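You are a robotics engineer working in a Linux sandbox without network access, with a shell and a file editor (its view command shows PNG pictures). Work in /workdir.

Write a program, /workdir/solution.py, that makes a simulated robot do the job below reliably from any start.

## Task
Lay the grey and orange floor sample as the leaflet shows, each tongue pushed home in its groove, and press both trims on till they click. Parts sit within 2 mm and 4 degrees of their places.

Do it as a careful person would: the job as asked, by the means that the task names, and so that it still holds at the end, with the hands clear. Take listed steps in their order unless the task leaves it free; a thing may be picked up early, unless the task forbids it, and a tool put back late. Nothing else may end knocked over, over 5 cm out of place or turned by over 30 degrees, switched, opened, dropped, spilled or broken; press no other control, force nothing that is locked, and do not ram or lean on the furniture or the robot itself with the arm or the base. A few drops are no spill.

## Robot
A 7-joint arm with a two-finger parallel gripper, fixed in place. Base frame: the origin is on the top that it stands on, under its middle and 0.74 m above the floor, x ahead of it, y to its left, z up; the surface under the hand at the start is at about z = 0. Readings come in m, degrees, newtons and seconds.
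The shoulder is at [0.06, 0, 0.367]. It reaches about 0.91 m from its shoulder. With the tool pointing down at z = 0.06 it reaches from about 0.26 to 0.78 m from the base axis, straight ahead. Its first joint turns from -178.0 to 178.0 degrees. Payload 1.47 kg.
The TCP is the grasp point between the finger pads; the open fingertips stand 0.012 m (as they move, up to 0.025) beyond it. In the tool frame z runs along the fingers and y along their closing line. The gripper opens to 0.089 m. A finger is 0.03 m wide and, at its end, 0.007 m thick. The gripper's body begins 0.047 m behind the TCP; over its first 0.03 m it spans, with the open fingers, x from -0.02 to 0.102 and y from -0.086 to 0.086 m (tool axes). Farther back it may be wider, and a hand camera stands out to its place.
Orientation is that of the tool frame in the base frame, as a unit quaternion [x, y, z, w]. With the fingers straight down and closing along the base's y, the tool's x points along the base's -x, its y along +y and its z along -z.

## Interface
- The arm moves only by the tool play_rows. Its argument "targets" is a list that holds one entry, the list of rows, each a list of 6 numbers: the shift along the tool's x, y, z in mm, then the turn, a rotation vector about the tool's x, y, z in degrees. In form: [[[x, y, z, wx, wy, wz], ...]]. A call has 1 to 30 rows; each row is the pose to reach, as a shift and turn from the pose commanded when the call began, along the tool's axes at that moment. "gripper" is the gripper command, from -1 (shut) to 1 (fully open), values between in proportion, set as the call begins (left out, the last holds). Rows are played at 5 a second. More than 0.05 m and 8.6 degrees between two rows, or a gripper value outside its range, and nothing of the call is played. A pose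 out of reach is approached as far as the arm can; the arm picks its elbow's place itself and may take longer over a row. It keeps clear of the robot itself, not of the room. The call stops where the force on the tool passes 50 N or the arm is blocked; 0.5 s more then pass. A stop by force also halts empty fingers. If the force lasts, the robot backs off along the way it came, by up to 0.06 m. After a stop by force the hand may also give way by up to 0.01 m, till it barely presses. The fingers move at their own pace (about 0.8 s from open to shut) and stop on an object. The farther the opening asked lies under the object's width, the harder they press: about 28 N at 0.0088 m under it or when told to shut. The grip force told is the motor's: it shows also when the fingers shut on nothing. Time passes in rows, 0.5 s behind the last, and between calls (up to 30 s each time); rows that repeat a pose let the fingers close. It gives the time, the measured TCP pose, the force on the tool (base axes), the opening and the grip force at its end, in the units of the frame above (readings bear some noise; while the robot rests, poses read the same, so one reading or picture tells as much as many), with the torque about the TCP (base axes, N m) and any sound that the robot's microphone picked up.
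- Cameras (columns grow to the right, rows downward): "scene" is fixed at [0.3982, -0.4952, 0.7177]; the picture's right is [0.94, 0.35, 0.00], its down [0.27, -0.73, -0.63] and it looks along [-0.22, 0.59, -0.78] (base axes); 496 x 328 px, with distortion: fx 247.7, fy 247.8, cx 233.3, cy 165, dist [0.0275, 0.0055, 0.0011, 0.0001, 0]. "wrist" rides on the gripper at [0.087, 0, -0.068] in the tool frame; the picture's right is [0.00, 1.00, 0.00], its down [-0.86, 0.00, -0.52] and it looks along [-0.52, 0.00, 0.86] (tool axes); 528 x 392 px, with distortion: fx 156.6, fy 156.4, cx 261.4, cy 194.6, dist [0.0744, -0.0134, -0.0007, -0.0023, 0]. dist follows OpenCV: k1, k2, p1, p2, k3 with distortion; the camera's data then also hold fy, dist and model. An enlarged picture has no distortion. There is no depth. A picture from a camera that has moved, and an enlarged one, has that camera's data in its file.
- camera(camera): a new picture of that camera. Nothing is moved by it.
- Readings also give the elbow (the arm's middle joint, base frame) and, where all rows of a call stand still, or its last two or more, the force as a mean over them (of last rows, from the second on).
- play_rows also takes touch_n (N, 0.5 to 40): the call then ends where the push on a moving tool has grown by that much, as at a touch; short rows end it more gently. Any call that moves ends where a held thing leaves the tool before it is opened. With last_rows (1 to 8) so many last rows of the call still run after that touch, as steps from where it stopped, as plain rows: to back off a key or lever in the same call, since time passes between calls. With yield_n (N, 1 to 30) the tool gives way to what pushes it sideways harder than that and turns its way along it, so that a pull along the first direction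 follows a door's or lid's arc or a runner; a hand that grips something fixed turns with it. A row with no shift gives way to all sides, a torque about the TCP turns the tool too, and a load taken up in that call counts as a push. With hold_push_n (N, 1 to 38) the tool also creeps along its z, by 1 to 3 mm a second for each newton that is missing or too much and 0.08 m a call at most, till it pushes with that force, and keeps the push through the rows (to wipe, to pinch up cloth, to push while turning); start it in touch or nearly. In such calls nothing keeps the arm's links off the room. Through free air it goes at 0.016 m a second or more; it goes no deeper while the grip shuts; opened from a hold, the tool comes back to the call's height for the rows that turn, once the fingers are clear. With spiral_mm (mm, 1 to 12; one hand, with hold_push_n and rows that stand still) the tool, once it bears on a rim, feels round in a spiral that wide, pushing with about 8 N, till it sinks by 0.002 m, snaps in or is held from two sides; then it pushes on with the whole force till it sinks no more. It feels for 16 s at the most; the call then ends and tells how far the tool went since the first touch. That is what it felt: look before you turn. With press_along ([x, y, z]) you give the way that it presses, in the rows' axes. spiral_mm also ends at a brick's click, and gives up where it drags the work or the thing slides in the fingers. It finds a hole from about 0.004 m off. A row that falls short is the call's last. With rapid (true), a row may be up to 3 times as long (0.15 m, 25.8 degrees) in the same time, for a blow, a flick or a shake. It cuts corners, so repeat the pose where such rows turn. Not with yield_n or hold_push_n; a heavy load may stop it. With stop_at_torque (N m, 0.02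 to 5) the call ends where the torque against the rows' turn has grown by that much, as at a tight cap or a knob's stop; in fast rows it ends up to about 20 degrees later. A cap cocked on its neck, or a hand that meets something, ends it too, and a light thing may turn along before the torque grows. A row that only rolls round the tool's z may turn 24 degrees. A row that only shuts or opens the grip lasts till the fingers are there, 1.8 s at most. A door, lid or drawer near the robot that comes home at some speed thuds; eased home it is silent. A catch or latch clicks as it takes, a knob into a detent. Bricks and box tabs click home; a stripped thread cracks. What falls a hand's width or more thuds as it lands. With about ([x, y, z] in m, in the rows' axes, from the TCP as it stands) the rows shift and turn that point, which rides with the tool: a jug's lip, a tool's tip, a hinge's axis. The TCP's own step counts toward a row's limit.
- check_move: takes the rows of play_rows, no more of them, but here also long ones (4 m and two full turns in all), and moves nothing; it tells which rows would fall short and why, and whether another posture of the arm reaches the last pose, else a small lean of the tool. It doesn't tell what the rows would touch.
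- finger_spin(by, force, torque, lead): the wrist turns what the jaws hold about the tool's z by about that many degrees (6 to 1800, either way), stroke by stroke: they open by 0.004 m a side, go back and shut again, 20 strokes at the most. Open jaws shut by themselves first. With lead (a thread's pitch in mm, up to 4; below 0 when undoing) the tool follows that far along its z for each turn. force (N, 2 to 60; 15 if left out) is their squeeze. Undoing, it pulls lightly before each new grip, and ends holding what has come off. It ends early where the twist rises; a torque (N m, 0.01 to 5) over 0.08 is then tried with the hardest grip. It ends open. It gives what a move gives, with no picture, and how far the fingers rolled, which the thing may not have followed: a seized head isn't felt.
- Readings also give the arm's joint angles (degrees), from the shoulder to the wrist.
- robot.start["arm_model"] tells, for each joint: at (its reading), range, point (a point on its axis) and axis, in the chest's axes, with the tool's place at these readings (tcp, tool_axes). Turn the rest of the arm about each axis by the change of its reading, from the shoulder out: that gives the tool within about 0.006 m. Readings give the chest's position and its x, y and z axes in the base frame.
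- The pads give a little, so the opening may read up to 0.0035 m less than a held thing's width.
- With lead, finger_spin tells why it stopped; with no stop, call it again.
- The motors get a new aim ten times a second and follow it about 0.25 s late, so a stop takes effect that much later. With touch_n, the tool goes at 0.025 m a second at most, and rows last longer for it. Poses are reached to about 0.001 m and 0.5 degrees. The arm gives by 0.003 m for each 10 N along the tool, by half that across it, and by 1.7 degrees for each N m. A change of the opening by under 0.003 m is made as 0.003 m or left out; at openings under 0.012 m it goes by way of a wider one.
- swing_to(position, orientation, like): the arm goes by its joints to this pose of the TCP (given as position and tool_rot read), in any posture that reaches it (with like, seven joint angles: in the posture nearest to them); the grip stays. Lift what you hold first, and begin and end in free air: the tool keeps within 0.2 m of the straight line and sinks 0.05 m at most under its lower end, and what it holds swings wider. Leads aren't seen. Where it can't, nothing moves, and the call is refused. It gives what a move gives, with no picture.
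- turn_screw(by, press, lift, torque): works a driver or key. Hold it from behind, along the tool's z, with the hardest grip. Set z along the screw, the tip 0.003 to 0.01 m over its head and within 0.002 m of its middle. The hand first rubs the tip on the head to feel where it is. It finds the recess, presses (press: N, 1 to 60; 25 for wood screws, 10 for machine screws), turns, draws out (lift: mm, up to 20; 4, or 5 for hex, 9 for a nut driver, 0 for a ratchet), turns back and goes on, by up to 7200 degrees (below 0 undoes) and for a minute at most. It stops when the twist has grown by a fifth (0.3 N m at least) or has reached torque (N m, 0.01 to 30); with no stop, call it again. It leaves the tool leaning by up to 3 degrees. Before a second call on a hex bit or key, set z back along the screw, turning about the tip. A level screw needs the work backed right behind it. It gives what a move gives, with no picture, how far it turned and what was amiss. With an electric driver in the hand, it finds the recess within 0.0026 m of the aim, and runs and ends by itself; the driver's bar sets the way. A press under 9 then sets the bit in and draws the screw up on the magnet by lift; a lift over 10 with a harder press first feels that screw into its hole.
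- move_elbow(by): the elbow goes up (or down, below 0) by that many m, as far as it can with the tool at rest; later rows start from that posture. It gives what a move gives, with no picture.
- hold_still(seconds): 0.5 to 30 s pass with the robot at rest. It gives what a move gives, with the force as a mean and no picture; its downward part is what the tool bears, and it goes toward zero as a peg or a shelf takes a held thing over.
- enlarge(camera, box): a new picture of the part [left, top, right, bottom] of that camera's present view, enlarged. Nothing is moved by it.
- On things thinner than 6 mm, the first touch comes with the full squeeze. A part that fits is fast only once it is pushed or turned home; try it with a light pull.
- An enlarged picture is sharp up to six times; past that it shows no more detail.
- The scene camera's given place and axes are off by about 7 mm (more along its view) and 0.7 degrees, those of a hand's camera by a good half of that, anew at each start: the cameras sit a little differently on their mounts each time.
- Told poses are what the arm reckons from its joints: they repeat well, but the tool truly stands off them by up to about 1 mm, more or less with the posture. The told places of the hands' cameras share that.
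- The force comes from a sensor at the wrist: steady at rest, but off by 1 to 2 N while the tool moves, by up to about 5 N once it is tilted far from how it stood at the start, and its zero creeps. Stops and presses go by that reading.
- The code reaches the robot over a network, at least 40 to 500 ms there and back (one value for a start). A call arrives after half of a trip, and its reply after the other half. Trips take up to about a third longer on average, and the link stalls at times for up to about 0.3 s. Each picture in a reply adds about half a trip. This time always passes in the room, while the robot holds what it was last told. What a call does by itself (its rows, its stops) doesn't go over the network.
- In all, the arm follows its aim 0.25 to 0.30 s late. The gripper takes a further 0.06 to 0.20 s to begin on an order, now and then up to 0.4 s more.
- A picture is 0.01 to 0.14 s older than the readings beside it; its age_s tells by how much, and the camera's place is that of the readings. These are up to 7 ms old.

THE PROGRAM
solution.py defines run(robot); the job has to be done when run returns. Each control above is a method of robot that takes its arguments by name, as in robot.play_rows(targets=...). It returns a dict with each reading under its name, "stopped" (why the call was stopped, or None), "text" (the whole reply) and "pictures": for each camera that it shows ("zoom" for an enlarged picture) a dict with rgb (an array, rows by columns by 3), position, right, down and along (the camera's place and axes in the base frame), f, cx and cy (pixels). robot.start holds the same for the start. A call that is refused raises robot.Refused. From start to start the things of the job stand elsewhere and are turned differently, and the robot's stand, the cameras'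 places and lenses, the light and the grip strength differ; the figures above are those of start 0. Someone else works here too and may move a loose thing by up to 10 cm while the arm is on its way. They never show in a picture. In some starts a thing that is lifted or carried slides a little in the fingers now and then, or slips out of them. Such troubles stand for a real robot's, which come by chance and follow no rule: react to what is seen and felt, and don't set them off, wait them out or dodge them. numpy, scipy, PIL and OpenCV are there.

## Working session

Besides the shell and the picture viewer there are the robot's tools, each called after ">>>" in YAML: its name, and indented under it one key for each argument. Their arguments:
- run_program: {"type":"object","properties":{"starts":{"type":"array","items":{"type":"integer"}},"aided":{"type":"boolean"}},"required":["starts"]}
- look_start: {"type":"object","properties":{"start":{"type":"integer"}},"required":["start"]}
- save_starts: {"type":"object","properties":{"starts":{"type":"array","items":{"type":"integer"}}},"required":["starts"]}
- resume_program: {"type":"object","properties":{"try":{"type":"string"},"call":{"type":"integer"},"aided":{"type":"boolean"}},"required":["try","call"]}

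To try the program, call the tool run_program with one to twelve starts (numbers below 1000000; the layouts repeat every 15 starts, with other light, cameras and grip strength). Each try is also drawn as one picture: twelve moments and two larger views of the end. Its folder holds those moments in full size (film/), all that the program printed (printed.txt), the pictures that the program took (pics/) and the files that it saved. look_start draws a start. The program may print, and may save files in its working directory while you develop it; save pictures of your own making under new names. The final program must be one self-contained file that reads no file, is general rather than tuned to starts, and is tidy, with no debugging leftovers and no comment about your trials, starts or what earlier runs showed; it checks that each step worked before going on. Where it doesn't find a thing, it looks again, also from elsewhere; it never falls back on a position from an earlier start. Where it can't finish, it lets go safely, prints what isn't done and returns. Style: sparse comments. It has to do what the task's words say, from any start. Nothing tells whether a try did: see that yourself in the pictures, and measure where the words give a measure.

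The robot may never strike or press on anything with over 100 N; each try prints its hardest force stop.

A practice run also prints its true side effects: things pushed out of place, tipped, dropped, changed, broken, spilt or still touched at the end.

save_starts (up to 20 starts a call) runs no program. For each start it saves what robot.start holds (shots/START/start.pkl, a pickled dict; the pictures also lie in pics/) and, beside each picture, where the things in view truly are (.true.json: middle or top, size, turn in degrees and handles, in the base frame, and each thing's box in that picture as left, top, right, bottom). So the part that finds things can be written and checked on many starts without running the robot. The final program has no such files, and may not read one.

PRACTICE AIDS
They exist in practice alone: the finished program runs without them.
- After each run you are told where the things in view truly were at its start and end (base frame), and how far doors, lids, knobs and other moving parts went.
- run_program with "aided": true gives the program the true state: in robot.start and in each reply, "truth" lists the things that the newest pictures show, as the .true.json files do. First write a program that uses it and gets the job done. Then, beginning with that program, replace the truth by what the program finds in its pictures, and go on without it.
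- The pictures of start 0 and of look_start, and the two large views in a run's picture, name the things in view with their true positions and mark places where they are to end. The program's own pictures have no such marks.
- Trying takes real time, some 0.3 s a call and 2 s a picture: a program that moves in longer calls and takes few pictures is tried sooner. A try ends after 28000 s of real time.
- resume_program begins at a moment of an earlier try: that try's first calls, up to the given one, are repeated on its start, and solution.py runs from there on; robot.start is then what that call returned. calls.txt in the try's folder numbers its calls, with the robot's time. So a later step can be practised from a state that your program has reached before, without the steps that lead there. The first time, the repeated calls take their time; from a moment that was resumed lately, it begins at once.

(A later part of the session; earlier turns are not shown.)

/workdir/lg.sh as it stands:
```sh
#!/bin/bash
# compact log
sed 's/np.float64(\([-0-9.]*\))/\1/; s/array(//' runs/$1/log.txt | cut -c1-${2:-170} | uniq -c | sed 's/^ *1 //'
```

```bash
cd /workdir && ./lg.sh 025_start58 200 | tail -n +120; cat src/p3_job.py
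```

```text
    push 1.8 2.4
  board #75 True [ 0.11 -0.08 -0.17  0.09] 0.57
  inspect #76 [ 0.29 -0.21  0.   -0.07]
8 examine #77 orange ([ 149.72, -372.93,   18.  ]), 90, 0.0)
  pick #79 [-75.43   0.34   0.07 -14.24   0.13  10.23   0.01] op 57.6 shift [-0.74  0.22 -0.45 -0.07] [-60.  19. -10. 152.  25.  -0.  -5.] 
  held #80 [ 1.78 -0.12 -3.43 -0.61 -2.28  0.09] op 57.3
  board #81 True [-0.    0.02  0.06  0.03] 0.44
  lower 19.2 True [ 0.4 -0.6  0.5] [ 0.34 35.92  7.62]
    push 1.2 2.4
    push 1.6 2.3
    push 1.9 2.6
  board #82 True [ 0.04  0.    0.07 -0.04] 0.55
  inspect #83 [0.61 0.36 0.   0.33]
9 examine #84 short ([ 680.19, -402.25,   18.  ]), 0, 0.0)
  pick #86 [-36.48   0.68   0.09  36.52   0.22  17.72   0.04] op 24.0 shift [-0.08  0.1  -0.27  0.02] [-44.  64.  14.  64.  -3.  38. -37.] 
  held #87 [ 1.03  0.05 -2.36  0.1  -0.01 -0.28] op 24.0
  board #88 True [ 0.02 -0.07  0.29  0.06] 0.48
  lower 27.8 False [0.1 1.2 1.7] [  0.34 -46.71  18.15]
  board #89 True [-0.19  0.03 -0.27 -0.08] 0.56
  inspect #90 [ 0.2  -2.58  0.   -0.22]
!! laying the short trim: the part is not home
  scan #91 ['s0.73', 'l0.62']
9 examine #94 short ([ 297.87, -318.56,   34.  ]), 88, 0.0)
    feel pick 4.4 z 58.7 [-0.2 -0.1  1.2] 
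!! laying the short trim: a finger came down on something
  scan #97 ['s0.74', 'l0.62']
9 examine #100 short ([ 299.92, -318.47,   34.  ]), 88, 0.0)
  board #101 True [0.26 0.15 0.   0.  ] 0.57
  inspect #102 [ 0.02 -0.48  0.   -0.18]
    feel press_home 5.4 z 60.0 [0.3 0.2 0.2] 
    heard snap z 58.7 [-0.7  0.8  2. ]
    feel press_home 4.1 z 60.9 [0.4 0.1 0.5] 
    heard None z 60.8 [-0.2  0.6  1.1]
    feel press_home 4.2 z 58.8 [0.2 0.4 0.9] 
    heard None z 58.8 [-0.3  0.4  1.4]
10 examine #103 long ([ 680.15, -350.29,   18.  ]), 0, 0.0)
  pick #105 [-31.22   0.68   0.08  31.22   0.     9.76   0.  ] op 24.0 shift [-0.11 -0.08 -0.44 -0.07] [-37.  61.  10.  66.  -4.  44. -30.] 
  held #106 [ 0.06  0.05 -0.19 -0.02  0.36  0.09] op 24.0
  board #107 True [ 0.13 -0.11  0.06  0.01] 0.44
  lower 28.1 False [ 0.4 -0.9  0.3] [ 0.36 33.88 10.43]
  board #108 True [-0.16  0.2  -0.1   0.06] 0.54
  inspect #109 [-0.26 -0.8   0.    0.01]
    feel press_home 5.3 z 59.8 [0.3 0.  0.7] 
    heard snap z 58.3 [-0.3  0.1  1.2]
    feel press_home 4.2 z 58.7 [0.2 0.  0.9] 
    heard None z 58.7 [0.1 0.7 1.8]
    feel press_home 4.1 z 58.6 [0.  0.1 0.5] 
    heard None z 58.6 [-0.2  0.5  1.3]
  board #110 True [-0.13 -0.17  0.12 -0.08] 0.55
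!! The floor sample is laid and both trims have clicked on.
# ---------------------------------------------------------------- the job

def steps():
    """Each part with its pose on the board, in the leaflet's order."""
    blocks = [(PATTERN[row][col], frame(-0.069 + SIDE * col, 0.069 - SIDE * row, FLOOR_Z))
              for row in range(3) for col in range(3)]
    return blocks + [("short", frame(0.0785, 0.027, FLOOR_Z, 90)), ("long", frame(-0.015, -0.0785, FLOOR_Z))]


def between_pins(place):
    return place[0, 3] > 0.03 and place[1, 3] < -0.03


def landings(kind, place, turn):
    """Where on the board a part may be set down that is gripped with this turn."""
    if kind not in TONES:
        outward = frame(0.0006, 0) if kind == "short" else frame(0, -0.0006)
        return [outward @ place @ frame(yaw=yaw) for yaw in (0, 180)]
    if between_pins(place):
        return [] if turn % 180 else [place @ frame(0.0053, -0.022, 0, -4)]
    return [place @ (frame(0.022, -0.009) if turn % 180 else frame(0.009, -0.022))]


def square(point, half):
    return point + corners((-half, half), (-half, half), [0])


def overlap(a, b):
    """Whether two sightings (merit, kind, pose) are of the same thing."""
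    return norm((a[2] - b[2])[:2, 3]) < 0.02


def level_at(T, z):
    return abs(T[2, 3] - z) < 0.0005 and T[2, 2] > 0.9999


def lowest(kind, T):
    return apply(T, outline(kind))[:, 2].min()


class Job:
    def __init__(self, robot):
        self.robot, self.arm = robot, Arm(robot)
        self.eye = inv(self.arm.pose) @ camera_pose(robot.start["pictures"]["wrist"])
        self.mount = np.eye(4)
        self.board = self.wood = self.source = self.last_held = None
        self.failures, self.dice = 0, np.random.default_rng(0)
        self.laid, self.stock, self.leads, self.vacant, self.blocked = [], [], [], [], []

    # ------------------------------------------------------------ looking

    def look(self, points=None, camera="wrist"):
        """A picture enlarged to these points, with the hand and its load masked out."""
        arm, lens = self.arm, self.robot.start["pictures"][camera]
        low, high = np.zeros(2), np.array(lens["rgb"].shape[1::-1])
        if points is not None:
            local = apply(inv(arm.pose @ self.eye @ self.mount), points)
            ray = local[:, :2] / np.maximum(local[:, 2:], 0.3 * norm(local, axis=1, keepdims=True))
            r2 = np.minimum((ray ** 2).sum(axis=1, keepdims=True), 3)
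            pixels = lens["f"] * ray * (1 + lens["dist"][0] * r2 + lens["dist"][1] * r2 ** 2) + [lens["cx"], lens["cy"]]
            low, high = np.clip(pixels.min(axis=0), 0, high - 30), np.clip(pixels.max(axis=0), 30, high)
        reply = self.robot.enlarge(camera=camera, box=[int(v) for v in (*low, *np.ceil(high))])
        view = View(reply["pictures"]["zoom"], self.mount if camera == "wrist" else np.eye(4))
        if camera == "wrist":
            for box in hand_boxes(arm.opening):
                view.hide(apply(arm.pose, box))
        return view

    def look_at(self, kind, T, margin):
        rim = outline(kind)
        return self.look(apply(T, rim + margin * np.sign(rim) * [1, 1, 0]))

    def look_at_board(self):
        view = self.look(square(apply(self.board, (0, 0, BOARD_Z)), 0.16))
        if self.arm.load:
            kind, held = self.arm.load
            view.hide(apply(self.arm.pose @ held, outline(kind) * [1.12, 1.12, 1]))
        return view

    def cost(self, T, opening, load=None):
        """The arm's strain, a price on straying into unseen room, and some chance after a failure."""
        stray = norm((T[:3, 3] - WRIST * T[:3, 2] - self.board[:3, 3])[:2])
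        return self.arm.strain(T, opening, load) + 10 * max(0, stray - 0.42) + 0.2 * self.failures * self.dice.random()

    def hover(self, point, height, aim=8, side=0.0, roll=None):
        """Brings the wrist camera over point, which then lies aim degrees behind the plumb line."""
        arm, options = self.arm, []
        wanted, weight = (arm.here()[3], 1 / 900) if roll is None else (roll, 1 / 80)
        for heading, lean, ease in product(range(0, 360, 15), (0, 15, 30), (0, 1, 2)):
            ahead = height * np.tan(np.radians(aim and aim - lean)) - 0.03 * ease
            eye = point + ahead * unit(heading) + side * (1 - ease / 2) * unit(heading + 90)
            T = hand((0, 0, 0), heading, lean)
            T[:3, 3] = eye + [0, 0, height + 0.02 * ease] - (T @ self.eye @ self.mount)[:3, 3]
            price = weight * abs(polar(T)[3] - wanted) + lean / 40 + 0.8 * ease
            options.append((self.cost(T, arm.opening, arm.load) + price, T, ()))
        arm.travel_to_best(options, LOW)
        if arm.twisted() and not arm.load:
            arm.unwind()
            arm.travel_to_best(options, LOW)
        if not arm.twisted():
            arm.raise_elbow()

    def rise_high(self):
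        if self.arm.pose[2, 3] < HIGH:
            self.arm.slide(frame(z=HIGH - self.arm.pose[2, 3]) @ self.arm.pose, 0.03)

    def glimpse_board(self):
        """Yields likely poses of the board, seen from one place after another."""
        arm = self.arm
        self.rise_high()
        for azimuth in (None, 0, -50, -100, 50, 100):
            if azimuth is None or arm.travel(unpolar(np.r_[azimuth, 0.3, HIGH + 0.03, 0, 0, 10, 0]), HIGH):
                seen = [find_board(self.look(camera=camera), (0.4, 0), 0.62) for camera in ("scene", "wrist")]
                for value, T in sorted(seen, key=lambda s: -s[0]):
                    if value > 0.38 and 0.15 < norm((T[:3, 3] - SHOULDER)[:2]) < 0.8:
                        yield T

    def survey(self):
        """Finds the board and the leaflet from high above."""
        arm = self.arm
        for board in self.glimpse_board():
            views, value = [], 0
            azimuth, radius = polar(hand(board[:3, 3], 0))[:2]
            first = 90 if arm.here()[3] > 0 else -90
            for roll, lean in ((first, 0), (0, 0), (-first, 0), (-first / 2, 25), (first / 2, 25)):
                spot = np.r_[azimuth, np.clip(radius - 0.03, 0.25, 0.6), HIGH + lean / 1000, roll, 0, lean, 0]
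                if not arm.travel(unpolar(spot), HIGH):
                    continue
                views.append(self.look())
                if self.board is None:
                    view = self.look(square(board[:3, 3], 0.2))
                    value, T = find_board(view, board[:3, 3], 0.12)
                    if value > 0.4:
                        self.board, self.wood = frame(z=-T[2, 3]) @ T, board_colours(view, T)[0]
                if len(views) >= 3 and self.board is not None:
                    value, arm.leaflet = find_leaflet(views, self.board)
                    if value > 0.36:
                        return
            if self.board is not None and value > 0.25:
                return
            self.board = arm.leaflet = None
        raise Trouble("the board or the leaflet is not to be seen")

    def calibrate(self):
        """Learns how the wrist camera truly sits, from pictures of the board from six places."""
        first = 100 if self.arm.here()[3] > 0 else -100
        for _ in range(2):
            views, self.mount = [], np.eye(4)
            for i, roll in enumerate((first, first, 0, 0, -first, -first)):
                side = 0.1 if i % 4 in (0, 3) else -0.1
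                self.hover(apply(self.board, (0, 0, BOARD_Z)), (0.17, 0.23)[i % 2], side=side, roll=roll)
                views.append(self.look_at_board())
            self.mount, self.board = calibrate(views, self.board)
            for view in views:
                view.pose = view.told @ self.mount
            if min(seen_merit(view, board_edges(4), self.board) for view in views) > 0.35:
                return
            self.overview()
            first = -first
        raise Trouble("the pictures of the board disagree")

    def track_board(self, view):
        """Follows small shifts of the board; tells whether it still is where it was thought to be."""
        edges = board_edges(6, self.laid)
        T = fit([view], edges, self.board, flat(0.0015, 0.5, 0.0004))
        if np.percentile(in_sight(view, edges, T), 45) < 0.3:
            return False
        half_way = self.arm.load and gap(self.board, T)[0] < 0.002
        self.board = self.board @ twist(untwist(inv(self.board) @ T) / 2) if half_way else T
        return True

    def overview(self):
        """Looks at the board from above and finds it anew if it has been moved."""
        for roll in (None, 0, 80, -80):
            if roll is not None:
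                self.hover(apply(self.board, (0, 0, BOARD_Z)), 0.4, 12, roll=roll)
                value, T = find_board(self.look(square(self.board[:3, 3], 0.3)), self.board[:3, 3], 0.16, self.laid)
                if value > 0.3:
                    self.board = frame(z=-T[2, 3]) @ T
            self.hover(apply(self.board, (0, 0, BOARD_Z)), 0.27, 14)
            if self.track_board(self.look_at_board()):
                return
        raise Trouble("the board is not to be seen")

    def on_board(self, T):
        return abs(apply(inv(self.board), T[:3, 3])[:2]).max() < 0.14

    def is_free(self, T):
        """Whether a part's middle can be at T, outside the board, the fence and what is laid."""
        x, y, z = apply(inv(self.board) @ T, (0, 0, -THICK / 2))
        built = x < -0.096 and y > -0.066 or y > 0.096 and x < 0.066
        built |= any((abs(apply(inv(P), (x, y, z))[:2]) < np.array(SIZES[k]) / 2 + 0.002).all() for k, P in self.laid)
        return max(abs(x), abs(y)) > 0.12 or z > (FLOOR_Z if built else BOARD_Z)

    def spot_parts(self, view, kind, spot, half, heights):
        """Sightings of loose parts; those that line up with a laid part count for less."""
        eye, found = view.pose[:3, 3], []
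        for value, T in find_parts(view, kind, spot, half, heights, self.wood, self.is_free):
            behind = apply(inv(self.board), T[:3, 3] + (eye - T[:3, 3]) * (FLOOR_Z - T[2, 3]) / (eye[2] - T[2, 3]))
            lined_up = any(k == kind and norm(place[:3, 3] - behind) < 0.009 for k, place in self.laid)
            if self.arm.distance(np.linspace(T[:3, 3], eye, 40)).min() > 0:
                found.append((value / 2 if lined_up else value, kind, T))
        return found

    def scan(self, spot, kind, roll=None):
        """Notes the loose parts round a spot; the kind sought is looked for on top of things, too."""
        self.hover(np.r_[spot[:2], TRAY_Z + THICK], 0.38, roll=roll)
        view = self.look(square(np.r_[spot[:2], TRAY_Z], 0.22))
        found, fresh = [], []
        for k in {k for k, _ in steps()[len(self.laid):]}:
            found += self.spot_parts(view, k, spot, 0.24, TOPS if k == kind else TOPS[:1])
        for entry in sorted(found, key=lambda f: -f[0]):
            if not any(overlap(entry, other) for other in fresh):
                fresh.append(entry)
        self.stock = fresh + [old for old in self.stock if not any(overlap(old, new) for new in fresh)]

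    def examine(self, kind, guess):
        """The pose of a part near guess, from close above, or None. What lies oddly is seen from three sides."""
        block, edges = kind in TONES, part_edges(kind)
        height, roll = (0.19 if block else 0.26), (None, 40, -40, 100, -100)[self.failures % 5]
        self.hover(guess[:3, 3], height, 0 if block else 8, roll=roll)
        views = [self.look_at(kind, guess, 0.035)]
        found = self.spot_parts(views[0], kind, guess[:3, 3], 0.03, TOPS)
        if not found:
            return None
        T = lie(views, kind, max(found, key=lambda f: f[0])[2])
        if not level_at(T, TOPS[0]) or merit(views, edges, T) < 0.45 or (block and abs(tongue_sign(views[0], T)) < 0.3):
            for side in (0.07, -0.07):
                self.hover(T[:3, 3], height, side=side)
                views.append(self.look_at(kind, T, 0.02))
                T = lie(views, kind, T)
        if merit(views, edges, T) < (0.35 if block else 0.45) or not self.is_free(T):
            return None
        sign = np.mean([tongue_sign(view, T) for view in views]) if block else 1
        if block and self.last_held is not None and gap(T, self.last_held)[0] < 0.06 and self.on_board(T):
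            sign += 0.6 * T[:3, 0] @ self.last_held[:3, 0]
        return T @ frame(yaw=180 * (sign < 0)) if abs(sign) > 0.05 else None

    def find(self, kind):
        """The pose of a loose part of this kind; what lies on the board comes first."""
        def rank(entry):
            value, _, T = entry
            on_board = self.on_board(T)
            awkward = sum(gap(T, B)[0] < 0.02 for B in self.blocked)
            return value > 0.45, on_board, value if on_board else abs(norm((T[:3, 3] - SHOULDER)[:2]) - 0.45) - awkward

        side, middle = (1 if kind == "orange" else -1), self.board[:3, 3]
        spots = [*apply(self.arm.leaflet, [(0.29 * s, -0.175, 0) for s in (side, -side)]), middle]
        spots += [middle + 0.3 * unit(bearing(self.arm.leaflet[:, 1]) + a) for a in (140, -140, 60, -60, 180)]
        misses = []
        for _ in range(30):
            known = [e for e in self.stock if e[1] == kind and sum(overlap(e, miss) for miss in misses) < 2]
            if self.leads:
                self.scan(self.leads.pop(), kind)
            elif known:
                best = max(known, key=rank)
                self.stock = [entry for entry in self.stock if entry is not best]
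                T = self.examine(kind, best[2])
                if T is not None:
                    return T
                if best[0] > 0.45 and not any(overlap(best, miss) for miss in misses):
                    self.leads.append(best[2][:3, 3])
                misses.append(best)
            elif spots:
                spot = spots.pop(0)
                if self.arm.distance(spot[None])[0] > 0.03 and norm((spot - SHOULDER)[:2]) < 0.8:
                    self.scan(spot, kind, (None, 60, -60)[self.failures % 3])
            else:
                break
        raise Trouble("none is to be seen")

    # ------------------------------------------------------------ handling

    def plans(self, kind, T, place, view):
        """Ways to grip the part at T and to set it down, with their costs."""
        block = kind in TONES
        width, depth = (SIDE + TONGUE, 0.012) if block else (SIZES[kind][1], 0.006)
        opening, plans = width + 0.011, []
        near = [V for V in self.vacant if 0.3 < norm((V[:3, 3] - SHOULDER)[:2]) < 0.62][:2]
        for turn, lean, shift in product(range(0, 360, 90 if block else 180), (0, 10, -10, 18, -18, 25, -25, 32, 40),
                                         (0,) if block else (0, -0.025, 0.025)):
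            middle = np.array([-TONGUE / 2, TONGUE / 2, 0] if block else [shift, 0, 0])
            grip = stance(middle, turn, lean, width, depth)
            load = (kind, inv(grip))
            price = self.cost(T @ grip, opening) + self.cost(frame(z=0.035) @ T @ grip, opening)
            if not np.isfinite(price):
                continue
            price += abs(lean) / 25 + 40 * abs(shift) + self.arm.turn_cost(T @ grip)
            price += 3 * clutter(view, T @ frame(*middle, turn), opening)
            price += 3 * sum(gap(T, B)[0] < 0.02 and abs(B[:3, 1] @ (T @ grip)[:3, 1]) > 0.7 for B in self.blocked)
            goals = [(self.board @ L, L, 0) for L in landings(kind, place, turn)]
            if block:
                goals += [(V @ frame(yaw=yaw), None, 8) for V in near for yaw in range(0, 360, 90)]
            for goal, landing, extra in goals:
                turning = abs(polar(goal @ grip)[3] - polar(T @ grip)[3]) / 900
                plans.append((price + extra + turning + self.cost(goal @ grip, width, load), grip, goal, landing))
        return cheapest(plans, 12), opening

    def carry_pose(self, kind, T, held):
        """Tool pose that holds the part over T at carrying height."""
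        return frame(z=max(CARRY_Z - lowest(kind, T), 0.02)) @ T @ inv(held)

    def pick(self, kind, T, place):
        """Takes the part at T; returns where to set it down: on the board, or else (None) at a handier spot."""
        arm = self.arm
        plans, opening = self.plans(kind, T, place, self.look_at(kind, T, 0.025))
        options = []
        for price, grip, goal, landing in plans:
            start, end = (self.carry_pose(kind, P, inv(grip)) for P in (T, goal))
            carry = next(arm.routes(polar(start), polar(end), end[2, 3], opening - 0.011, (kind, inv(grip))), None)
            if carry:
                then = [T @ grip, start] + thinned(carry, 12) + [goal @ grip]
                options.append((price, frame(z=0.035) @ T @ grip, then, grip, goal, landing))
        self.leads.append(T[:3, 3])
        grip, goal, landing = arm.travel_to_best(options, LOW, opening)[3:]
        view, edges = self.look_at(kind, T, 0.015), part_edges(kind)
        now = fit([view], edges, T, flat(0.0015, 1, 0.0005))
        if seen_merit(view, edges, now) < 0.3 or gap(now, T)[0] > 0.005:
            raise Trouble("the part is no longer where it was")
        T = now
        self.blocked.append(frame(*(T - T @ grip)[:3, 3]) @ T @ grip)
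        arm.slide(frame(z=0.016) @ T @ grip, 0.005, touch_n=GUARD)
        if arm.feel(T @ grip):
            if arm.pose[2, 3] - (T @ grip)[2, 3] > (0.005 if kind in TONES else 0.002):
                raise Trouble("a finger came down on something")
            arm.rise(0.003)
        held = inv(grip) @ inv(T) @ frame(z=(T @ grip)[2, 3] - arm.pose[2, 3]) @ T
        arm.grip(0)
        if not self.holds(kind):
            raise Trouble("the fingers did not shut on the part alone")
        self.blocked.pop()
        arm.load, self.source = (kind, held), T
        arm.slide(self.carry_pose(kind, arm.pose @ held, held), 0.008)
        self.leads.pop()
        if kind in TONES and abs(T[2, 3] - TOPS[0]) < 0.002 and T[2, 2] > 0.999:
            self.vacant = [V for V in self.vacant if gap(V, T)[0] > 0.06] + [T]
        return goal, landing

    def holds(self, kind):
        return -0.004 < self.arm.opening - SIZES[kind][1] < (0.0048 if kind in TONES else 0.0015)

    def check_load(self):
        """Measures how the part sits in the fingers now."""
        arm = self.arm
        kind, held = arm.load
        if not self.holds(kind):
            raise Trouble("the part has left the fingers")
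        T = arm.pose @ held
        square_on = frame(yaw=round((bearing(arm.pose[:, 1]) + 90 - bearing(T[:, 0])) / 90) * 90)
        T = fit_held(self.look_at(kind, T, 0.012), kind, T @ square_on)
        if T is not None:
            arm.load = (kind, inv(arm.pose) @ T @ inv(square_on))

    def bring(self, goal):
        arm = self.arm
        above = self.carry_pose(arm.load[0], goal, arm.load[1])
        arm.travel_to_best([(0, above, ())], above[2, 3])

    def lower(self, goal, rest):
        """Lowers the load toward goal until it touches or its underside is at height rest; returns that height."""
        arm = self.arm
        kind, held = arm.load
        bottom = lowest(kind, goal)
        arm.slide(frame(z=FLOOR_Z + 0.004 - bottom) @ goal @ inv(held), 0.006)
        arm.feel(frame(z=rest - bottom) @ goal @ inv(held), creep=0.007)
        if not self.holds(kind):
            raise Trouble("the part has left the fingers")
        return lowest(kind, arm.pose @ held)

    def release(self):
        arm = self.arm
        self.last_held = arm.pose @ arm.load[1]
        arm.grip(arm.opening + 0.0075)
        arm.load = None
        arm.rise(0.024, 0.008)
        return self.last_held

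    def set_down(self, kind, landing):
        """Carries the part to its landing on the board and lets go; returns its pose on the board."""
        block = kind in TONES
        for nudge in (0, 0.001, -0.001, 0.002, -0.002):
            self.bring(self.board @ landing)
            self.check_load()
            if not self.track_board(self.look_at_board()):
                self.overview()
                self.bring(self.board @ landing)
                self.check_load()
            goal = self.board @ frame(nudge) @ landing
            if self.lower(goal, BOARD_Z - 0.003 if block else PIN_Z - 0.0035) < (BOARD_Z + 0.003 if block else PIN_Z - 0.002):
                return inv(self.board) @ self.release()
            self.arm.rise(0.012, 0.006)
        raise Trouble("the part does not go down on the board")

    def touch_pose(self, point, heading, depth, stroke):
        """Brings the shut fingers over a point of the board; returns their pose down at it."""
        arm, options = self.arm, []
        for turn, lean in product((0, 180), (0, 10, -10, 20, -20)):
            T = self.board @ stance(point, heading + turn, lean, 0, depth)
            end = frame(*(self.board[:3, :3] @ stroke)) @ T
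            above = frame(z=depth + 0.007) @ T
            options.append((self.cost(T, 0) + self.cost(end, 0) + abs(lean) / 15 + arm.turn_cost(T), above, (T, end)))
        return arm.travel_to_best(options, FLOOR_Z + 0.007 + fingertip(0), 0)[2]

    def push_home(self, place, T):
        """Pushes the block at T on the board into the corner, side by side; tells whether it all went."""
        arm = self.arm
        offset = np.r_[(T - place)[:2, 3], 0]
        first = int(-offset[1] > offset[0])
        slack = 0.004 + SIDE / 2 * abs(T[1, 0])
        for axis in (first, 1 - first, first):
            outward = unit(-90 * axis)
            away = max(offset @ outward, 0) + slack
            offset[axis] = 0
            point = place[:3, 3] + offset + (SIDE / 2 + FINGER + away) * outward
            if between_pins(place) and axis == 0:
                point[1] += 0.013
            start, end = self.touch_pose(point, 90 - 90 * axis, 0.0045, -(away + 0.0025) * outward)
            if arm.press(start, creep=0.001) > 0.002:
                arm.rise(0.012, 0.006)
                return False
            short = arm.press(end, 3.5, 0.003, 0.005)
            back = frame(*(self.board[:3, :3] @ outward * 0.004)) @ arm.pose
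            arm.play([back, back, frame(z=0.006) @ back, frame(z=0.0125) @ back])
            if short > 0.0045:
                return False
            slack = 0.005
        return True

    def press_home(self, kind, place):
        """Presses a trim down in the middle and by each pin; tells whether it has clicked."""
        arm = self.arm
        for along in (0, HOLES[kind] - 0.02, 0.02 - HOLES[kind]):
            start, _ = self.touch_pose(apply(place, (along, 0, 0)), bearing(place[:, 0]), 0, np.zeros(3))
            arm.feel(frame(z=-0.003) @ start, creep=0.007)
            arm.play(arm.line(arm.pose, frame(z=-0.016) @ arm.pose, 0.001), touch_n=30 if arm.clicked or not along else 38)
            arm.play(arm.line(arm.pose, frame(z=0.024) @ arm.pose, 0.006))
        return arm.clicked

    def inspect(self, kind, place):
        """From the overview: the pose on the board of the part at or beside its place, or None."""
        view, edges = self.look_at(kind, self.board @ place, 0.03), laid_edges(kind)
        guesses = [frame(x, -y) for x in (0, 0.009, 0.018) for y in (0, 0.009, 0.018)] if kind in TONES else [frame()]
        fits = [fit([view], edges, self.board @ guess @ place, flat(0.0025, 1.5)) for guess in guesses]
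        values = [seen_merit(view, edges, T) * likeness(view, kind, T, self.wood) for T in fits]
        return inv(self.board) @ fits[np.argmax(values)] if max(values) > 0.3 else None

    def fetch(self, kind, place):
        """Gets a part onto the board beside its place; returns its pose there."""
        for _ in range(3):
            T = self.find(kind)
            local = inv(self.board) @ T
            if pushable(kind, place, local):
                return local
            goal, landing = self.pick(kind, T, place)
            if landing is not None:
                return self.set_down(kind, landing)
            self.bring(goal)
            self.check_load()
            self.lower(goal, lowest(kind, goal) - 0.003)
            self.stock.append((1, kind, self.release()))
        raise Trouble("no grip suits the place")

    def lay(self, kind, place):
        block, T = kind in TONES, self.fetch(kind, place)
        self.leads.append(apply(self.board, T[:3, 3]))
        for tolerance in (0.0012, 0.0016, 0.002, 0.002):
            pushed = block and self.push_home(place, T)
            self.overview()
            T = self.inspect(kind, place)
            if T is None or not pushable(kind, place, T):
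                break
            if pushed and seated(place, T, tolerance) if block else self.press_home(kind, place):
                self.leads.pop()
                return
        raise Trouble("the part is not home")

    def confirm(self):
        """Checks in a last picture that every part lies in its place."""
        self.overview()
        for kind, place in self.laid:
            view, T = self.look_at(kind, self.board @ place, 0.012), self.board @ place
            if likeness(view, kind, T, self.wood) < 0.3 or (kind not in TONES and merit([view], part_edges(kind), T, 0.0015) < 0.3):
                raise Trouble(f"a {NAMES[kind]} is not seen in its place")

    def recover(self):
        """Puts back what the hand still holds, or notes where it was lost, and lifts the hand."""
        arm = self.arm
        if arm.load and self.holds(arm.load[0]):
            kind = arm.load[0]
            try:
                self.bring(self.source)
            except Trouble as trouble:
                print(f"setting the {NAMES[kind]} down where it is: {trouble}")
            arm.feel(frame(z=-lowest(kind, arm.pose @ arm.load[1]) - 0.003) @ arm.pose)
            self.leads.append(self.release()[:3, 3])
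        elif arm.load:
            self.last_held, arm.load = arm.pose @ arm.load[1], None
            self.leads.append(self.last_held[:3, 3])
        elif arm.opening > 0.005 and arm.pose[2, 3] < 0.06:
            arm.grip(arm.opening + 0.006)
        if arm.pose[2, 3] < 0.08:
            arm.play(arm.line(arm.pose, frame(z=0.08 - arm.pose[2, 3]) @ arm.pose, 0.01))

    def attempt(self, what, action, tries):
        for self.failures in range(tries):
            try:
                return action()
            except (Trouble, ValueError, self.robot.Refused) as trouble:
                print(f"{what}: {trouble}")
            try:
                self.recover()
                if self.failures % 3 == 2:
                    self.arm.unwind()
            except (Trouble, self.robot.Refused) as trouble:
                print(f"while recovering: {trouble}")
        raise GiveUp(f"{what} failed {tries} times")

    def work(self):
        self.attempt("finding the board", self.survey, 2)
        self.attempt("measuring the board", self.calibrate, 3)
        for kind, place in steps():
            self.attempt(f"laying the {NAMES[kind]}", lambda: self.lay(kind, place), 9)
            self.laid.append((kind, place))
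            self.arm.clicked, self.last_held = False, None
        self.attempt("the last check", self.confirm, 3)


def run(robot):
    job = Job(robot)
    try:
        job.work()
        print("The floor sample is laid and both trims have clicked on.")
    except GiveUp as reason:
        left = ", ".join(NAMES[kind] for kind, _ in steps()[len(job.laid):])
        print(f"Stopped: {reason}. Not done: {left or 'the last check'}.")
```

```bash
cd /workdir && cat src/p2_view.py
```

```text
# ---------------------------------------------------------------- pictures

def camera_pose(picture):
    T = frame(*picture["position"])
    axes = np.array([picture["right"], picture["down"], picture["along"]]).T
    T[:3, :3] = Rotation.from_matrix(axes).as_matrix()
    return T


def hand_boxes(opening):
    half, tip = opening / 2, fingertip(opening)
    boxes = [corners((-0.036, 0.036), (-0.058, 0.058), (-0.07, -0.045))]
    for s in (-1, 1):
        boxes += [corners((-0.016, 0.016), (s * (half - 0.001), s * (half + 0.009)), (tip - 0.012, tip + 0.001)),
                  corners((-0.017, 0.017), (s * (half - 0.001), s * (half + 0.02)), (-0.03, tip - 0.008)),
                  corners((-0.017, 0.017), (s * 0.01, s * 0.09), (-0.07, -0.02))]
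    return boxes


class View:
    """An undistorted picture as log brightness and two colour differences."""

    def __init__(self, picture, mount):
        self.told = camera_pose(picture)
        self.pose = self.told @ mount
        self.f, self.centre = picture["f"], np.array([picture["cx"], picture["cy"]])
        r, g, b = cv2.split(np.log(np.asarray(picture["rgb"], np.float32) + 8))
        self.image = cv2.merge([(r + g + b) / 3, 1.5 * (r - g), g - b])
        self.hidden = np.zeros(r.shape, np.uint8)
        self.layers = {}

    def pixels(self, local):
        return self.f * local[..., :2] / np.maximum(local[..., 2:], 1e-3) + self.centre

    def project(self, points):
        return self.pixels(apply(inv(self.pose), points))

    def hide(self, points):
        hull = cv2.convexHull(np.clip(self.project(points), -3e4, 3e4).astype(np.int32))
        cv2.fillConvexPoly(self.hidden, hull, 1)
        cv2.polylines(self.hidden, [hull], True, 1, 7)
        self.layers = {}

    def layer(self, blur):
        level = round(2 * np.log2(np.clip(blur, 0.7, 16)))
        if level not in self.layers:
            self.layers[level] = cv2.GaussianBlur(self.image, (0, 0), 2 ** (level / 2))
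            self.layers[level][self.hidden > 0] = np.nan
        return self.layers[level]

    def sample(self, pixels, blur=1.0):
        """Picture values at these pixels; NaN where nothing is seen."""
        grid = np.clip(pixels, -9, 3000).astype(np.float32).reshape(len(pixels), -1, 2)
        values = cv2.remap(self.layer(blur), grid, None, cv2.INTER_LINEAR, borderValue=(np.nan,) * 3)
        return values.reshape(pixels.shape[:-1] + (3,))

    def colour(self, points):
        values = self.sample(self.project(points))
        values = values[np.isfinite(values[:, 0])]
        return np.median(values, axis=0) if 3 * len(values) > len(points) else np.full(3, np.nan)

    def scale(self, point):
        """Pixels to a metre, at this point."""
        return self.f / max(apply(inv(self.pose), point)[2], 0.03)

    def lines(self, edges, poses):
        """End pixels of a model's edges at each of its poses, and their inward normals."""
        local = inv(self.pose) @ poses
        ends = edges["ends"].copy()
        eye, run = inv(local[0])[:3, 3] - ends[:, 0], ends[:, 1] - ends[:, 0]
        ends[..., 2] -= (edges["drop"] * (eye[:, 0] * run[:, 1] > eye[:, 1] * run[:, 0]))[:, None]
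        ends = ends.reshape(-1, 3) @ local[:, :3, :3].transpose(0, 2, 1) + local[:, None, :3, 3]
        ends = self.pixels(ends).reshape(len(poses), -1, 2, 2)
        run = ends[:, :, 1] - ends[:, :, 0]
        return ends, run[..., ::-1] * [1, -1] / (norm(run, axis=-1, keepdims=True) + 1e-6)

    def steps(self, ends, inward, tone, blur):
        """Size of the colour step across each line, counted along tone where that is not zero."""
        along = ends[:, :, :1] + np.linspace(0.06, 0.94, 7)[:, None] * (ends[:, :, 1:] - ends[:, :, :1])
        side = inward[:, :, None] * blur
        step = (self.sample(along + side, blur) - self.sample(along - side, blur)).mean(axis=2)
        return np.where(tone.any(axis=-1), np.maximum((step * tone).sum(axis=-1), 0), norm(step, axis=-1))

    def match(self, edges, poses, blur=None):
        """From 0 to 1, how clearly each edge shows at each pose; NaN where it is out of sight."""
        ends, inward = self.lines(edges, poses)
        if blur is None:
            blur = np.clip(0.4 * np.median((ends[:, :, 0] * inward[0]).sum(axis=-1).std(axis=0)), 1, 16)
        return clearness(self.steps(ends, inward, edges["tone"], blur))

    def marks(self, edges, T, reach):
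        """For each edge: a pixel on the clearest step nearby, the normal, and a weight."""
        ends, inward = self.lines(edges, T[None])
        offsets = np.linspace(-reach, reach, 25)
        size = self.steps(ends + offsets[:, None, None, None] * inward[:, :, None], inward, edges["tone"], 1)
        size = np.where(np.isfinite(size).all(axis=0), size, 0)
        peak = size.argmax(axis=0)
        near = np.maximum(size - 0.75 * size.max(axis=0), 1e-9) * (abs(offsets[:, None] - offsets[peak]) < 1.5)
        shift = offsets @ near / near.sum(axis=0)
        weight = clearness(size.max(axis=0)) ** 2 * (peak % 24 != 0)
        return ends[0].mean(axis=1) + shift[:, None] * inward[0], inward[0], weight


def clearness(step):
    return step / (step + 0.15)


def edge_run(start, end, count, drop=0.0, tone=(0, 0, 0)):
    """An edge cut into pieces, its inside on the left. Seen from outside it shows lower by drop."""
    points = np.linspace(start, end, count + 1)
    edges = np.zeros(count, [("ends", float, (2, 3)), ("drop", float), ("tone", np.float32, 3)])
    edges["ends"], edges["drop"], edges["tone"] = np.stack([points[:-1], points[1:]], axis=1), drop, tone
    return edges


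def box_edges(a, b, inset, counts, drop=0.0, tone=(0, 0, 0), x=0.0):
    """The -y, +x, +y and -x sides of a level rectangle."""
    c, d = a - inset, b - inset
    return np.concatenate([edge_run((x - c, -b, 0), (x + c, -b, 0), counts[0], drop, tone),
                           edge_run((x + a, -d, 0), (x + a, d, 0), counts[1], drop, tone),
                           edge_run((x + c, b, 0), (x - c, b, 0), counts[0], drop, tone),
                           edge_run((x - a, d, 0), (x - a, -d, 0), counts[1], drop, tone)])


def part_edges(kind):
    a, b = np.array(SIZES[kind]) / 2
    if kind in TONES:
        return box_edges(a, b, 0.002, (2, 2), 0.0035, TONES[kind])
    holes = [box_edges(0.0034, 0.0034, 0.0016, (1, 1), 0, (-1, 0, 0), s * HOLES[kind]) for s in (-1, 1)]
    return np.concatenate([box_edges(a, b, 0.002, (4, 2))] + holes)


def laid_edges(kind):
    """The edges of a part in its place that stand free of its neighbours."""
    edges = part_edges(kind)
    return edges[:4] if kind in TONES else edges


def board_edges(count, laid=()):
    """The fence and the board's open sides, less what the parts laid so far cover."""
    dark, grey, light, z = (-0.75, -0.35, -0.55), (-0.3, -0.55, -0.75), (1, 0, 0), FLOOR_Z
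    edges = np.concatenate([edge_run((-0.12, 0.117, z), (-0.12, -0.063, z), count, THICK, grey),
                            edge_run((0.063, 0.12, z), (-0.117, 0.12, z), count, THICK, grey),
                            edge_run((0.12, -0.117, BOARD_Z), (0.12, 0.117, BOARD_Z), count, 0, light),
                            edge_run((-0.117, -0.12, BOARD_Z), (0.117, -0.12, BOARD_Z), count, 0, light),
                            edge_run((-0.096, -0.063, z), (-0.096, 0.09, z), count, THICK, dark),
                            edge_run((-0.09, 0.096, z), (0.063, 0.096, z), count, THICK, dark),
                            edge_run((-0.118, -0.066, z), (-0.098, -0.066, z), 1, THICK, dark),
                            edge_run((0.066, 0.098, z), (0.066, 0.118, z), 1, THICK, dark)])
    for kind, place in laid:
        near = abs(apply(inv(place), edges["ends"])[..., :2]) < np.array(SIZES[kind]) / 2 + 0.005
        edges = edges[~near.all(axis=2).any(axis=1)]
    return edges


def leaflet_edges():
    """The sheet, from the middle of its foot; the first six pieces are the foot."""
    pale, top = (0.4, -0.55, -0.7), np.array([0, 0.1525, 0.265])
    left, right = np.array([-0.21, 0, 0]), np.array([0.21, 0, 0])
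    return np.concatenate([edge_run(left, right, 6, tone=pale), edge_run(right, right + 0.6 * top, 4),
                           edge_run(left + 0.6 * top, left, 4)])


def sweep(view, edges, centre, half, period, cell, count):
    """Searches the level plane through centre for a flat model; gives the likeliest poses."""
    ends = edges["ends"][..., :2]
    extent = norm(ends, axis=-1).max()
    n, pad = int(half / cell), int(extent / cell) + 2
    size, found = 2 * (n + pad) + 1, []
    lens = np.array([[view.f, 0, view.centre[0]], [0, view.f, view.centre[1]], [0, 0, 1]])
    grid = np.array([[cell, 0, -cell * (n + pad)], [0, cell, -cell * (n + pad)], [0, 0, 0], [0, 0, 1]])
    image = view.layer(0.6 * cell * view.scale(centre))
    for yaw in np.linspace(0, period, int(period / np.degrees(1.6 * cell / extent)) + 1, endpoint=False):
        plane = frame(*centre, yaw) @ grid
        top = cv2.warpPerspective(image, lens @ (inv(view.pose) @ plane)[:3], (size, size),
                                  flags=cv2.INTER_LINEAR | cv2.WARP_INVERSE_MAP, borderValue=(np.nan,) * 3)
        slopes = [np.nan_to_num(cv2.Sobel(top, -1, i, 1 - i, ksize=1), copy=False) for i in (0, 1)]
        score = 0
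        for (a, b), tone in zip(ends / cell, edges["tone"]):
            axis = int(abs(b - a).argmax())
            x, y = np.round((a + b) / 2).astype(int) + pad
            length = int(abs(b - a)[axis]) | 1
            step = cv2.blur(slopes[axis], (1, length) if axis else (length, 1))[y:y + 2 * n + 1, x:x + 2 * n + 1]
            if tone.any():
                height = np.maximum(step @ (tone * np.float32(np.sign((b - a)[axis]) * (1 - 2 * axis))), 0)
            else:
                height = np.sqrt((step * step) @ np.ones(3, np.float32))
            score = score + np.log(clearness(height) + 0.1)
        rows, cols = np.nonzero(score == cv2.dilate(score, np.ones((9, 9))))
        for i in np.argsort(-score[rows, cols])[:count]:
            found.append((score[rows[i], cols[i]], frame(*(plane @ [cols[i] + pad, rows[i] + pad, 1])[:3], yaw)))
    best = []
    for _, T in sorted(found, key=lambda f: -f[0]):
        if len(best) < count and all(norm(T[:3, 3] - B[:3, 3]) > 0.012 or
                                     abs(wrap(bearing(T[:, 0]) - bearing(B[:, 0]), period)) > 25 for B in best):
            best.append(T)
    return best


def climb(views, edges, guess, spread, rounds=9, crowd=240):
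    """Cross-entropy search near guess; spread is the doubt along and about the model's own axes."""
    random = np.random.default_rng(0)
    mean, cover = np.zeros(6), np.eye(6)
    for _ in range(rounds):
        tries = random.multivariate_normal(mean, cover, crowd)
        tries[0] = mean
        poses = guess @ twist(tries * spread)
        score = np.mean([np.nan_to_num(v.match(edges, poses), nan=0.2).mean(axis=1) for v in views], axis=0)
        elite = tries[np.argsort(0.002 * (tries ** 2).sum(axis=1) - score)[:crowd // 10]]
        mean, cover = elite.mean(axis=0), 0.75 * np.cov(elite.T) + 0.25 * cover
    return guess @ twist(mean * spread)


def polish(views, edges, poses, place, spread):
    """Robust least squares for the x with which place(view, x) meets the edges seen near poses."""
    spread = np.asarray(spread, float)
    x, probes = np.zeros(len(spread)), np.vstack([np.zeros(len(spread)), 0.01 * np.eye(len(spread))])
    for reach in (4.0, 3.0, 2.5):
        marks = [view.marks(edges, T, reach) for view, T in zip(views, poses)]
        weight = np.concatenate([m[2] for m in marks])
        for _ in range(5):
            misses = np.hstack([((view.lines(edges, place(view, (x + probes) * spread))[0].mean(axis=2) - pixel)
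                                 * normal).sum(axis=-1) for view, (pixel, normal, _) in zip(views, marks)])
            miss, slope = misses[0], (misses[1:] - misses[0]) / 0.01
            typical = max(0.5, 2 * np.median(np.r_[0, abs(miss[weight > 0.02])]))
            trust = slope * weight / (1 + (miss / typical) ** 2)
            x = x - np.linalg.solve(trust @ slope.T + 0.1 * np.eye(len(x)), trust @ miss + 0.1 * x)
        poses = [place(view, x * spread) for view in views]
    return x * spread


def fit(views, edges, guess, spread):
    rough = climb(views, edges, guess, spread)
    return guess @ twist(polish(views, edges, [rough] * len(views), lambda view, x: guess @ twist(x), spread))


def support(views, edges, T, width=0.001):
    """How clearly each edge shows, as a mean over the pictures that see it."""
    seen = np.array([v.match(edges, T[None], max(1, width * v.scale(T[:3, 3])))[0] for v in views])
    return np.nansum(seen, axis=0) / np.maximum(np.isfinite(seen).sum(axis=0), 1)


def flat(shift, turn, lift=0.0):
    return [shift, shift, lift, 0, 0, turn]


def merit(views, edges, T, width=0.001):
    return np.exp(np.log(support(views, edges, T, width) + 0.1).mean()) - 0.1


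def in_sight(view, edges, T):
    """How clearly each edge shows that is in sight; nothing counts where too few are."""
    seen = view.match(edges, T[None], max(1, 0.0007 * view.scale(T[:3, 3])))[0]
    return seen[np.isfinite(seen)] if np.isfinite(seen).sum() >= 3 else np.zeros(1)


def seen_merit(view, edges, T):
    return np.exp(np.log(in_sight(view, edges, T) + 0.1).mean()) - 0.1


def board_colours(view, board):
    """Colours of the board's wood and of its fence."""
    run = np.linspace(-0.055, 0.055, 12)
    wood = np.vstack([corners(run, [-0.113], [BOARD_Z]), corners([0.108], run, [BOARD_Z])])
    fence = np.vstack([corners([-0.108], run, [FLOOR_Z]), corners(run, [0.108], [FLOOR_Z])])
    return view.colour(apply(board, wood)), view.colour(apply(board, fence))


def find_board(view, centre, half, laid=()):
    """The likeliest pose of the board, with its merit."""
    edges, found = board_edges(3, laid), []
    for T in sweep(view, edges, (*centre[:2], 0.026), half, 360, 0.005, 6):
        T = climb([view], edges, frame(z=-0.026) @ T, flat(0.005, 2, 0.004))
        wood, fence = board_colours(view, T)
        if (wood - fence > [0.1, 0.08, 0.1]).all():
            found.append((merit([view], edges, T, 0.003), T))
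    return max(found, key=lambda f: f[0], default=(0, None))


def calibrate(views, board):
    """Finds the wrist camera's true seat on its mount and the board's pose together."""
    def place(view, x):
        return view.pose @ inv(view.told @ twist(x[..., :6])) @ board @ twist(x[..., 6:])

    edges = board_edges(6)
    poses = [climb([view], edges, board, [0.004, 0.004, 0.003, 0.2, 0.2, 0.8]) for view in views]
    x = polish(views, edges, poses, place, [0.003, 0.003, 0.005, 0.5, 0.5, 0.5, *flat(0.01, 2)])
    return twist(x[:6]), board @ twist(x[6:])


def find_leaflet(views, board):
    """The likeliest pose of the leaflet's foot, with its merit."""
    edges, found = leaflet_edges(), []
    for view in views:
        for T in sweep(view, edges[:6], board[:3, 3], 0.42, 360, 0.007, 12):
            if apply(inv(T), board[:3, 3])[1] < -0.1:
                T = climb(views, edges, T, [0.025, 0.005, 0, 0, 0, 1.5], 7, 120)
                found.append((merit(views, edges, T, 0.003), T))
    return max(found, key=lambda f: f[0], default=(0, None))


def grain(view, T):
    """Above 0 where a block's face is striped along its x axis, below 0 where across it."""
    run = np.linspace(-0.022, 0.022, 21)
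    points = apply(T, corners(run, run, [0])).reshape(21, 21, 3)
    face = view.sample(view.project(points), 0.001 * view.scale(T[:3, 3]))
    if not np.isfinite(face).all():
        return 0.0
    if np.ptp(np.percentile(face[..., 0], (10, 90))) > 0.48 or np.ptp(np.percentile(face[..., 1], (3, 97))) > 0.4:
        return 0.0
    along, across = (np.median(abs(profile[2:-2] - (profile[:-4] + profile[4:]) / 2))
                     for profile in (np.median(face[..., 0], axis=axis) for axis in (0, 1)))
    return along - across


def tongue_sign(view, T):
    """Above 0 where a block's tongues show on their proper sides, below 0 where opposite."""
    def strip(side, run):
        return view.colour(apply(T @ frame(yaw=side), corners((0.0287, 0.0293), run, [-0.0065])))

    middle, ends = np.linspace(-0.016, 0.016, 9), (-0.025, -0.0235, -0.022, 0.022, 0.0235, 0.025)
    wood = np.nan_to_num([(strip(side, middle) - strip(side, ends)) @ [0.4, 0.5, 1.0] for side in (180, 90, 0, 270)])
    return np.clip(wood, -0.5, 0.5) @ [1, 1, -1, -1]


def likeness(view, kind, T, wood):
    """From 0 to 1, how well the face at T has a part's colour and grain; wood is the board's colour."""
    a, b = np.array(SIZES[kind]) / 2 - 0.005
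    redness = (view.colour(apply(T, corners(np.linspace(-a, a, 9), (-b, 0, b), [0]))) - wood)[1]
    if not (redness > 0.2 if kind == "orange" else -0.6 < redness < -0.12):
        return 0.0
    return np.clip(grain(view, T) / GRAIN[kind], 0, 1) if kind in TONES else 1.0


def find_parts(view, kind, spot, half, heights, wood, possible):
    """Merits and poses of the parts of a kind round a spot, among the poses that are possible."""
    edges, block, found = part_edges(kind), kind in TONES, []
    for z in heights:
        poses = sweep(view, edges, (*spot[:2], z), half, 90 if block else 180, 0.002, 30)
        for T in [T for T in poses if possible(T)][:10 if block and half > 0.05 else 2]:
            T = fit([view], edges, T, flat(0.002, 2.5 if block else 1, 0.002))
            if block and grain(view, T) < 0:
                T = T @ frame(yaw=90)
            value = merit([view], edges, T, 0.0015) * likeness(view, kind, T, wood)
            if value > (0.3 if block else 0.42):
                found.append((value, T))
    return found


def lie(views, kind, T):
    """Refines a part's pose in full; one that lies all but level is taken to be so."""
    edges, block = part_edges(kind), kind in TONES
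    for _ in views:
        T = fit(views, edges, T, [0.002, 0.002, 0.004, 8, 8 if block else 3, 1.5])
    level = fit(views, edges, frame(*T[:3, 3], bearing(T[:, 0])), flat(0.001, 1, 0.003))
    if T[2, 2] < np.cos(np.radians(3 if block else 1.5)) and merit(views, edges, T) > merit(views, edges, level) + 0.01:
        return T
    rests = np.array([0, TRAY_Z, BOARD_Z, FLOOR_Z]) + THICK
    rest = rests[(abs(rests - level[2, 3]) - [0, 0.001, 0, 0]).argmin()]
    if abs(rest - level[2, 3]) > 0.003:
        return level
    return fit(views, edges, frame(z=rest - level[2, 3]) @ level, flat(0.001, 0.5))


def clutter(view, T, opening):
    """The strongest edges where the two fingers would come down beside a part."""
    spots = [corners(np.linspace(-0.017, 0.017, 12), s * (opening / 2 + np.linspace(0, 0.009, 6)), [-0.006])
             for s in (-1, 1)]
    patch = view.sample(view.project(apply(T, np.reshape(spots, (2, 12, 6, 3)))), 0.0006 * view.scale(T[:3, 3]))
    rises = [np.nan_to_num(norm(np.diff(patch, axis=axis), axis=-1)).reshape(2, -1) for axis in (1, 2)]
    return np.percentile(np.hstack(rises), 95, axis=1).max()


def fit_held(view, kind, T):
    """The pose of a part in the fingers, its x axis toward the camera; None if it is not clear."""
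    edges = part_edges(kind)
    view.hidden[:] = 0
    T = fit([view], edges, T, [0.003, 0.0007, 0.002, 0.5, 3, 0.5])
    return T if seen_merit(view, edges, T) > 0.25 else None


def pushable(kind, place, T):
    """Whether a part lies so on the board that pushing or pressing takes it home."""
    x, y, z = (T - place)[:3, 3]
    turn = abs(wrap(bearing(T[:, 0]) - bearing(place[:, 0]), 360 if kind in TONES else 180))
    if kind not in TONES:
        return np.hypot(x, y) < 0.002 and abs(z) < 0.004 and turn < 1.5
    return -0.003 < x < 0.025 and -0.025 < y < 0.003 and abs(z) < 0.003 and turn < 8


def seated(place, T, tolerance):
    x, y = (T - place)[:2, 3]
    return x < tolerance and y > -tolerance and abs(T[1, 0]) < 0.025
```

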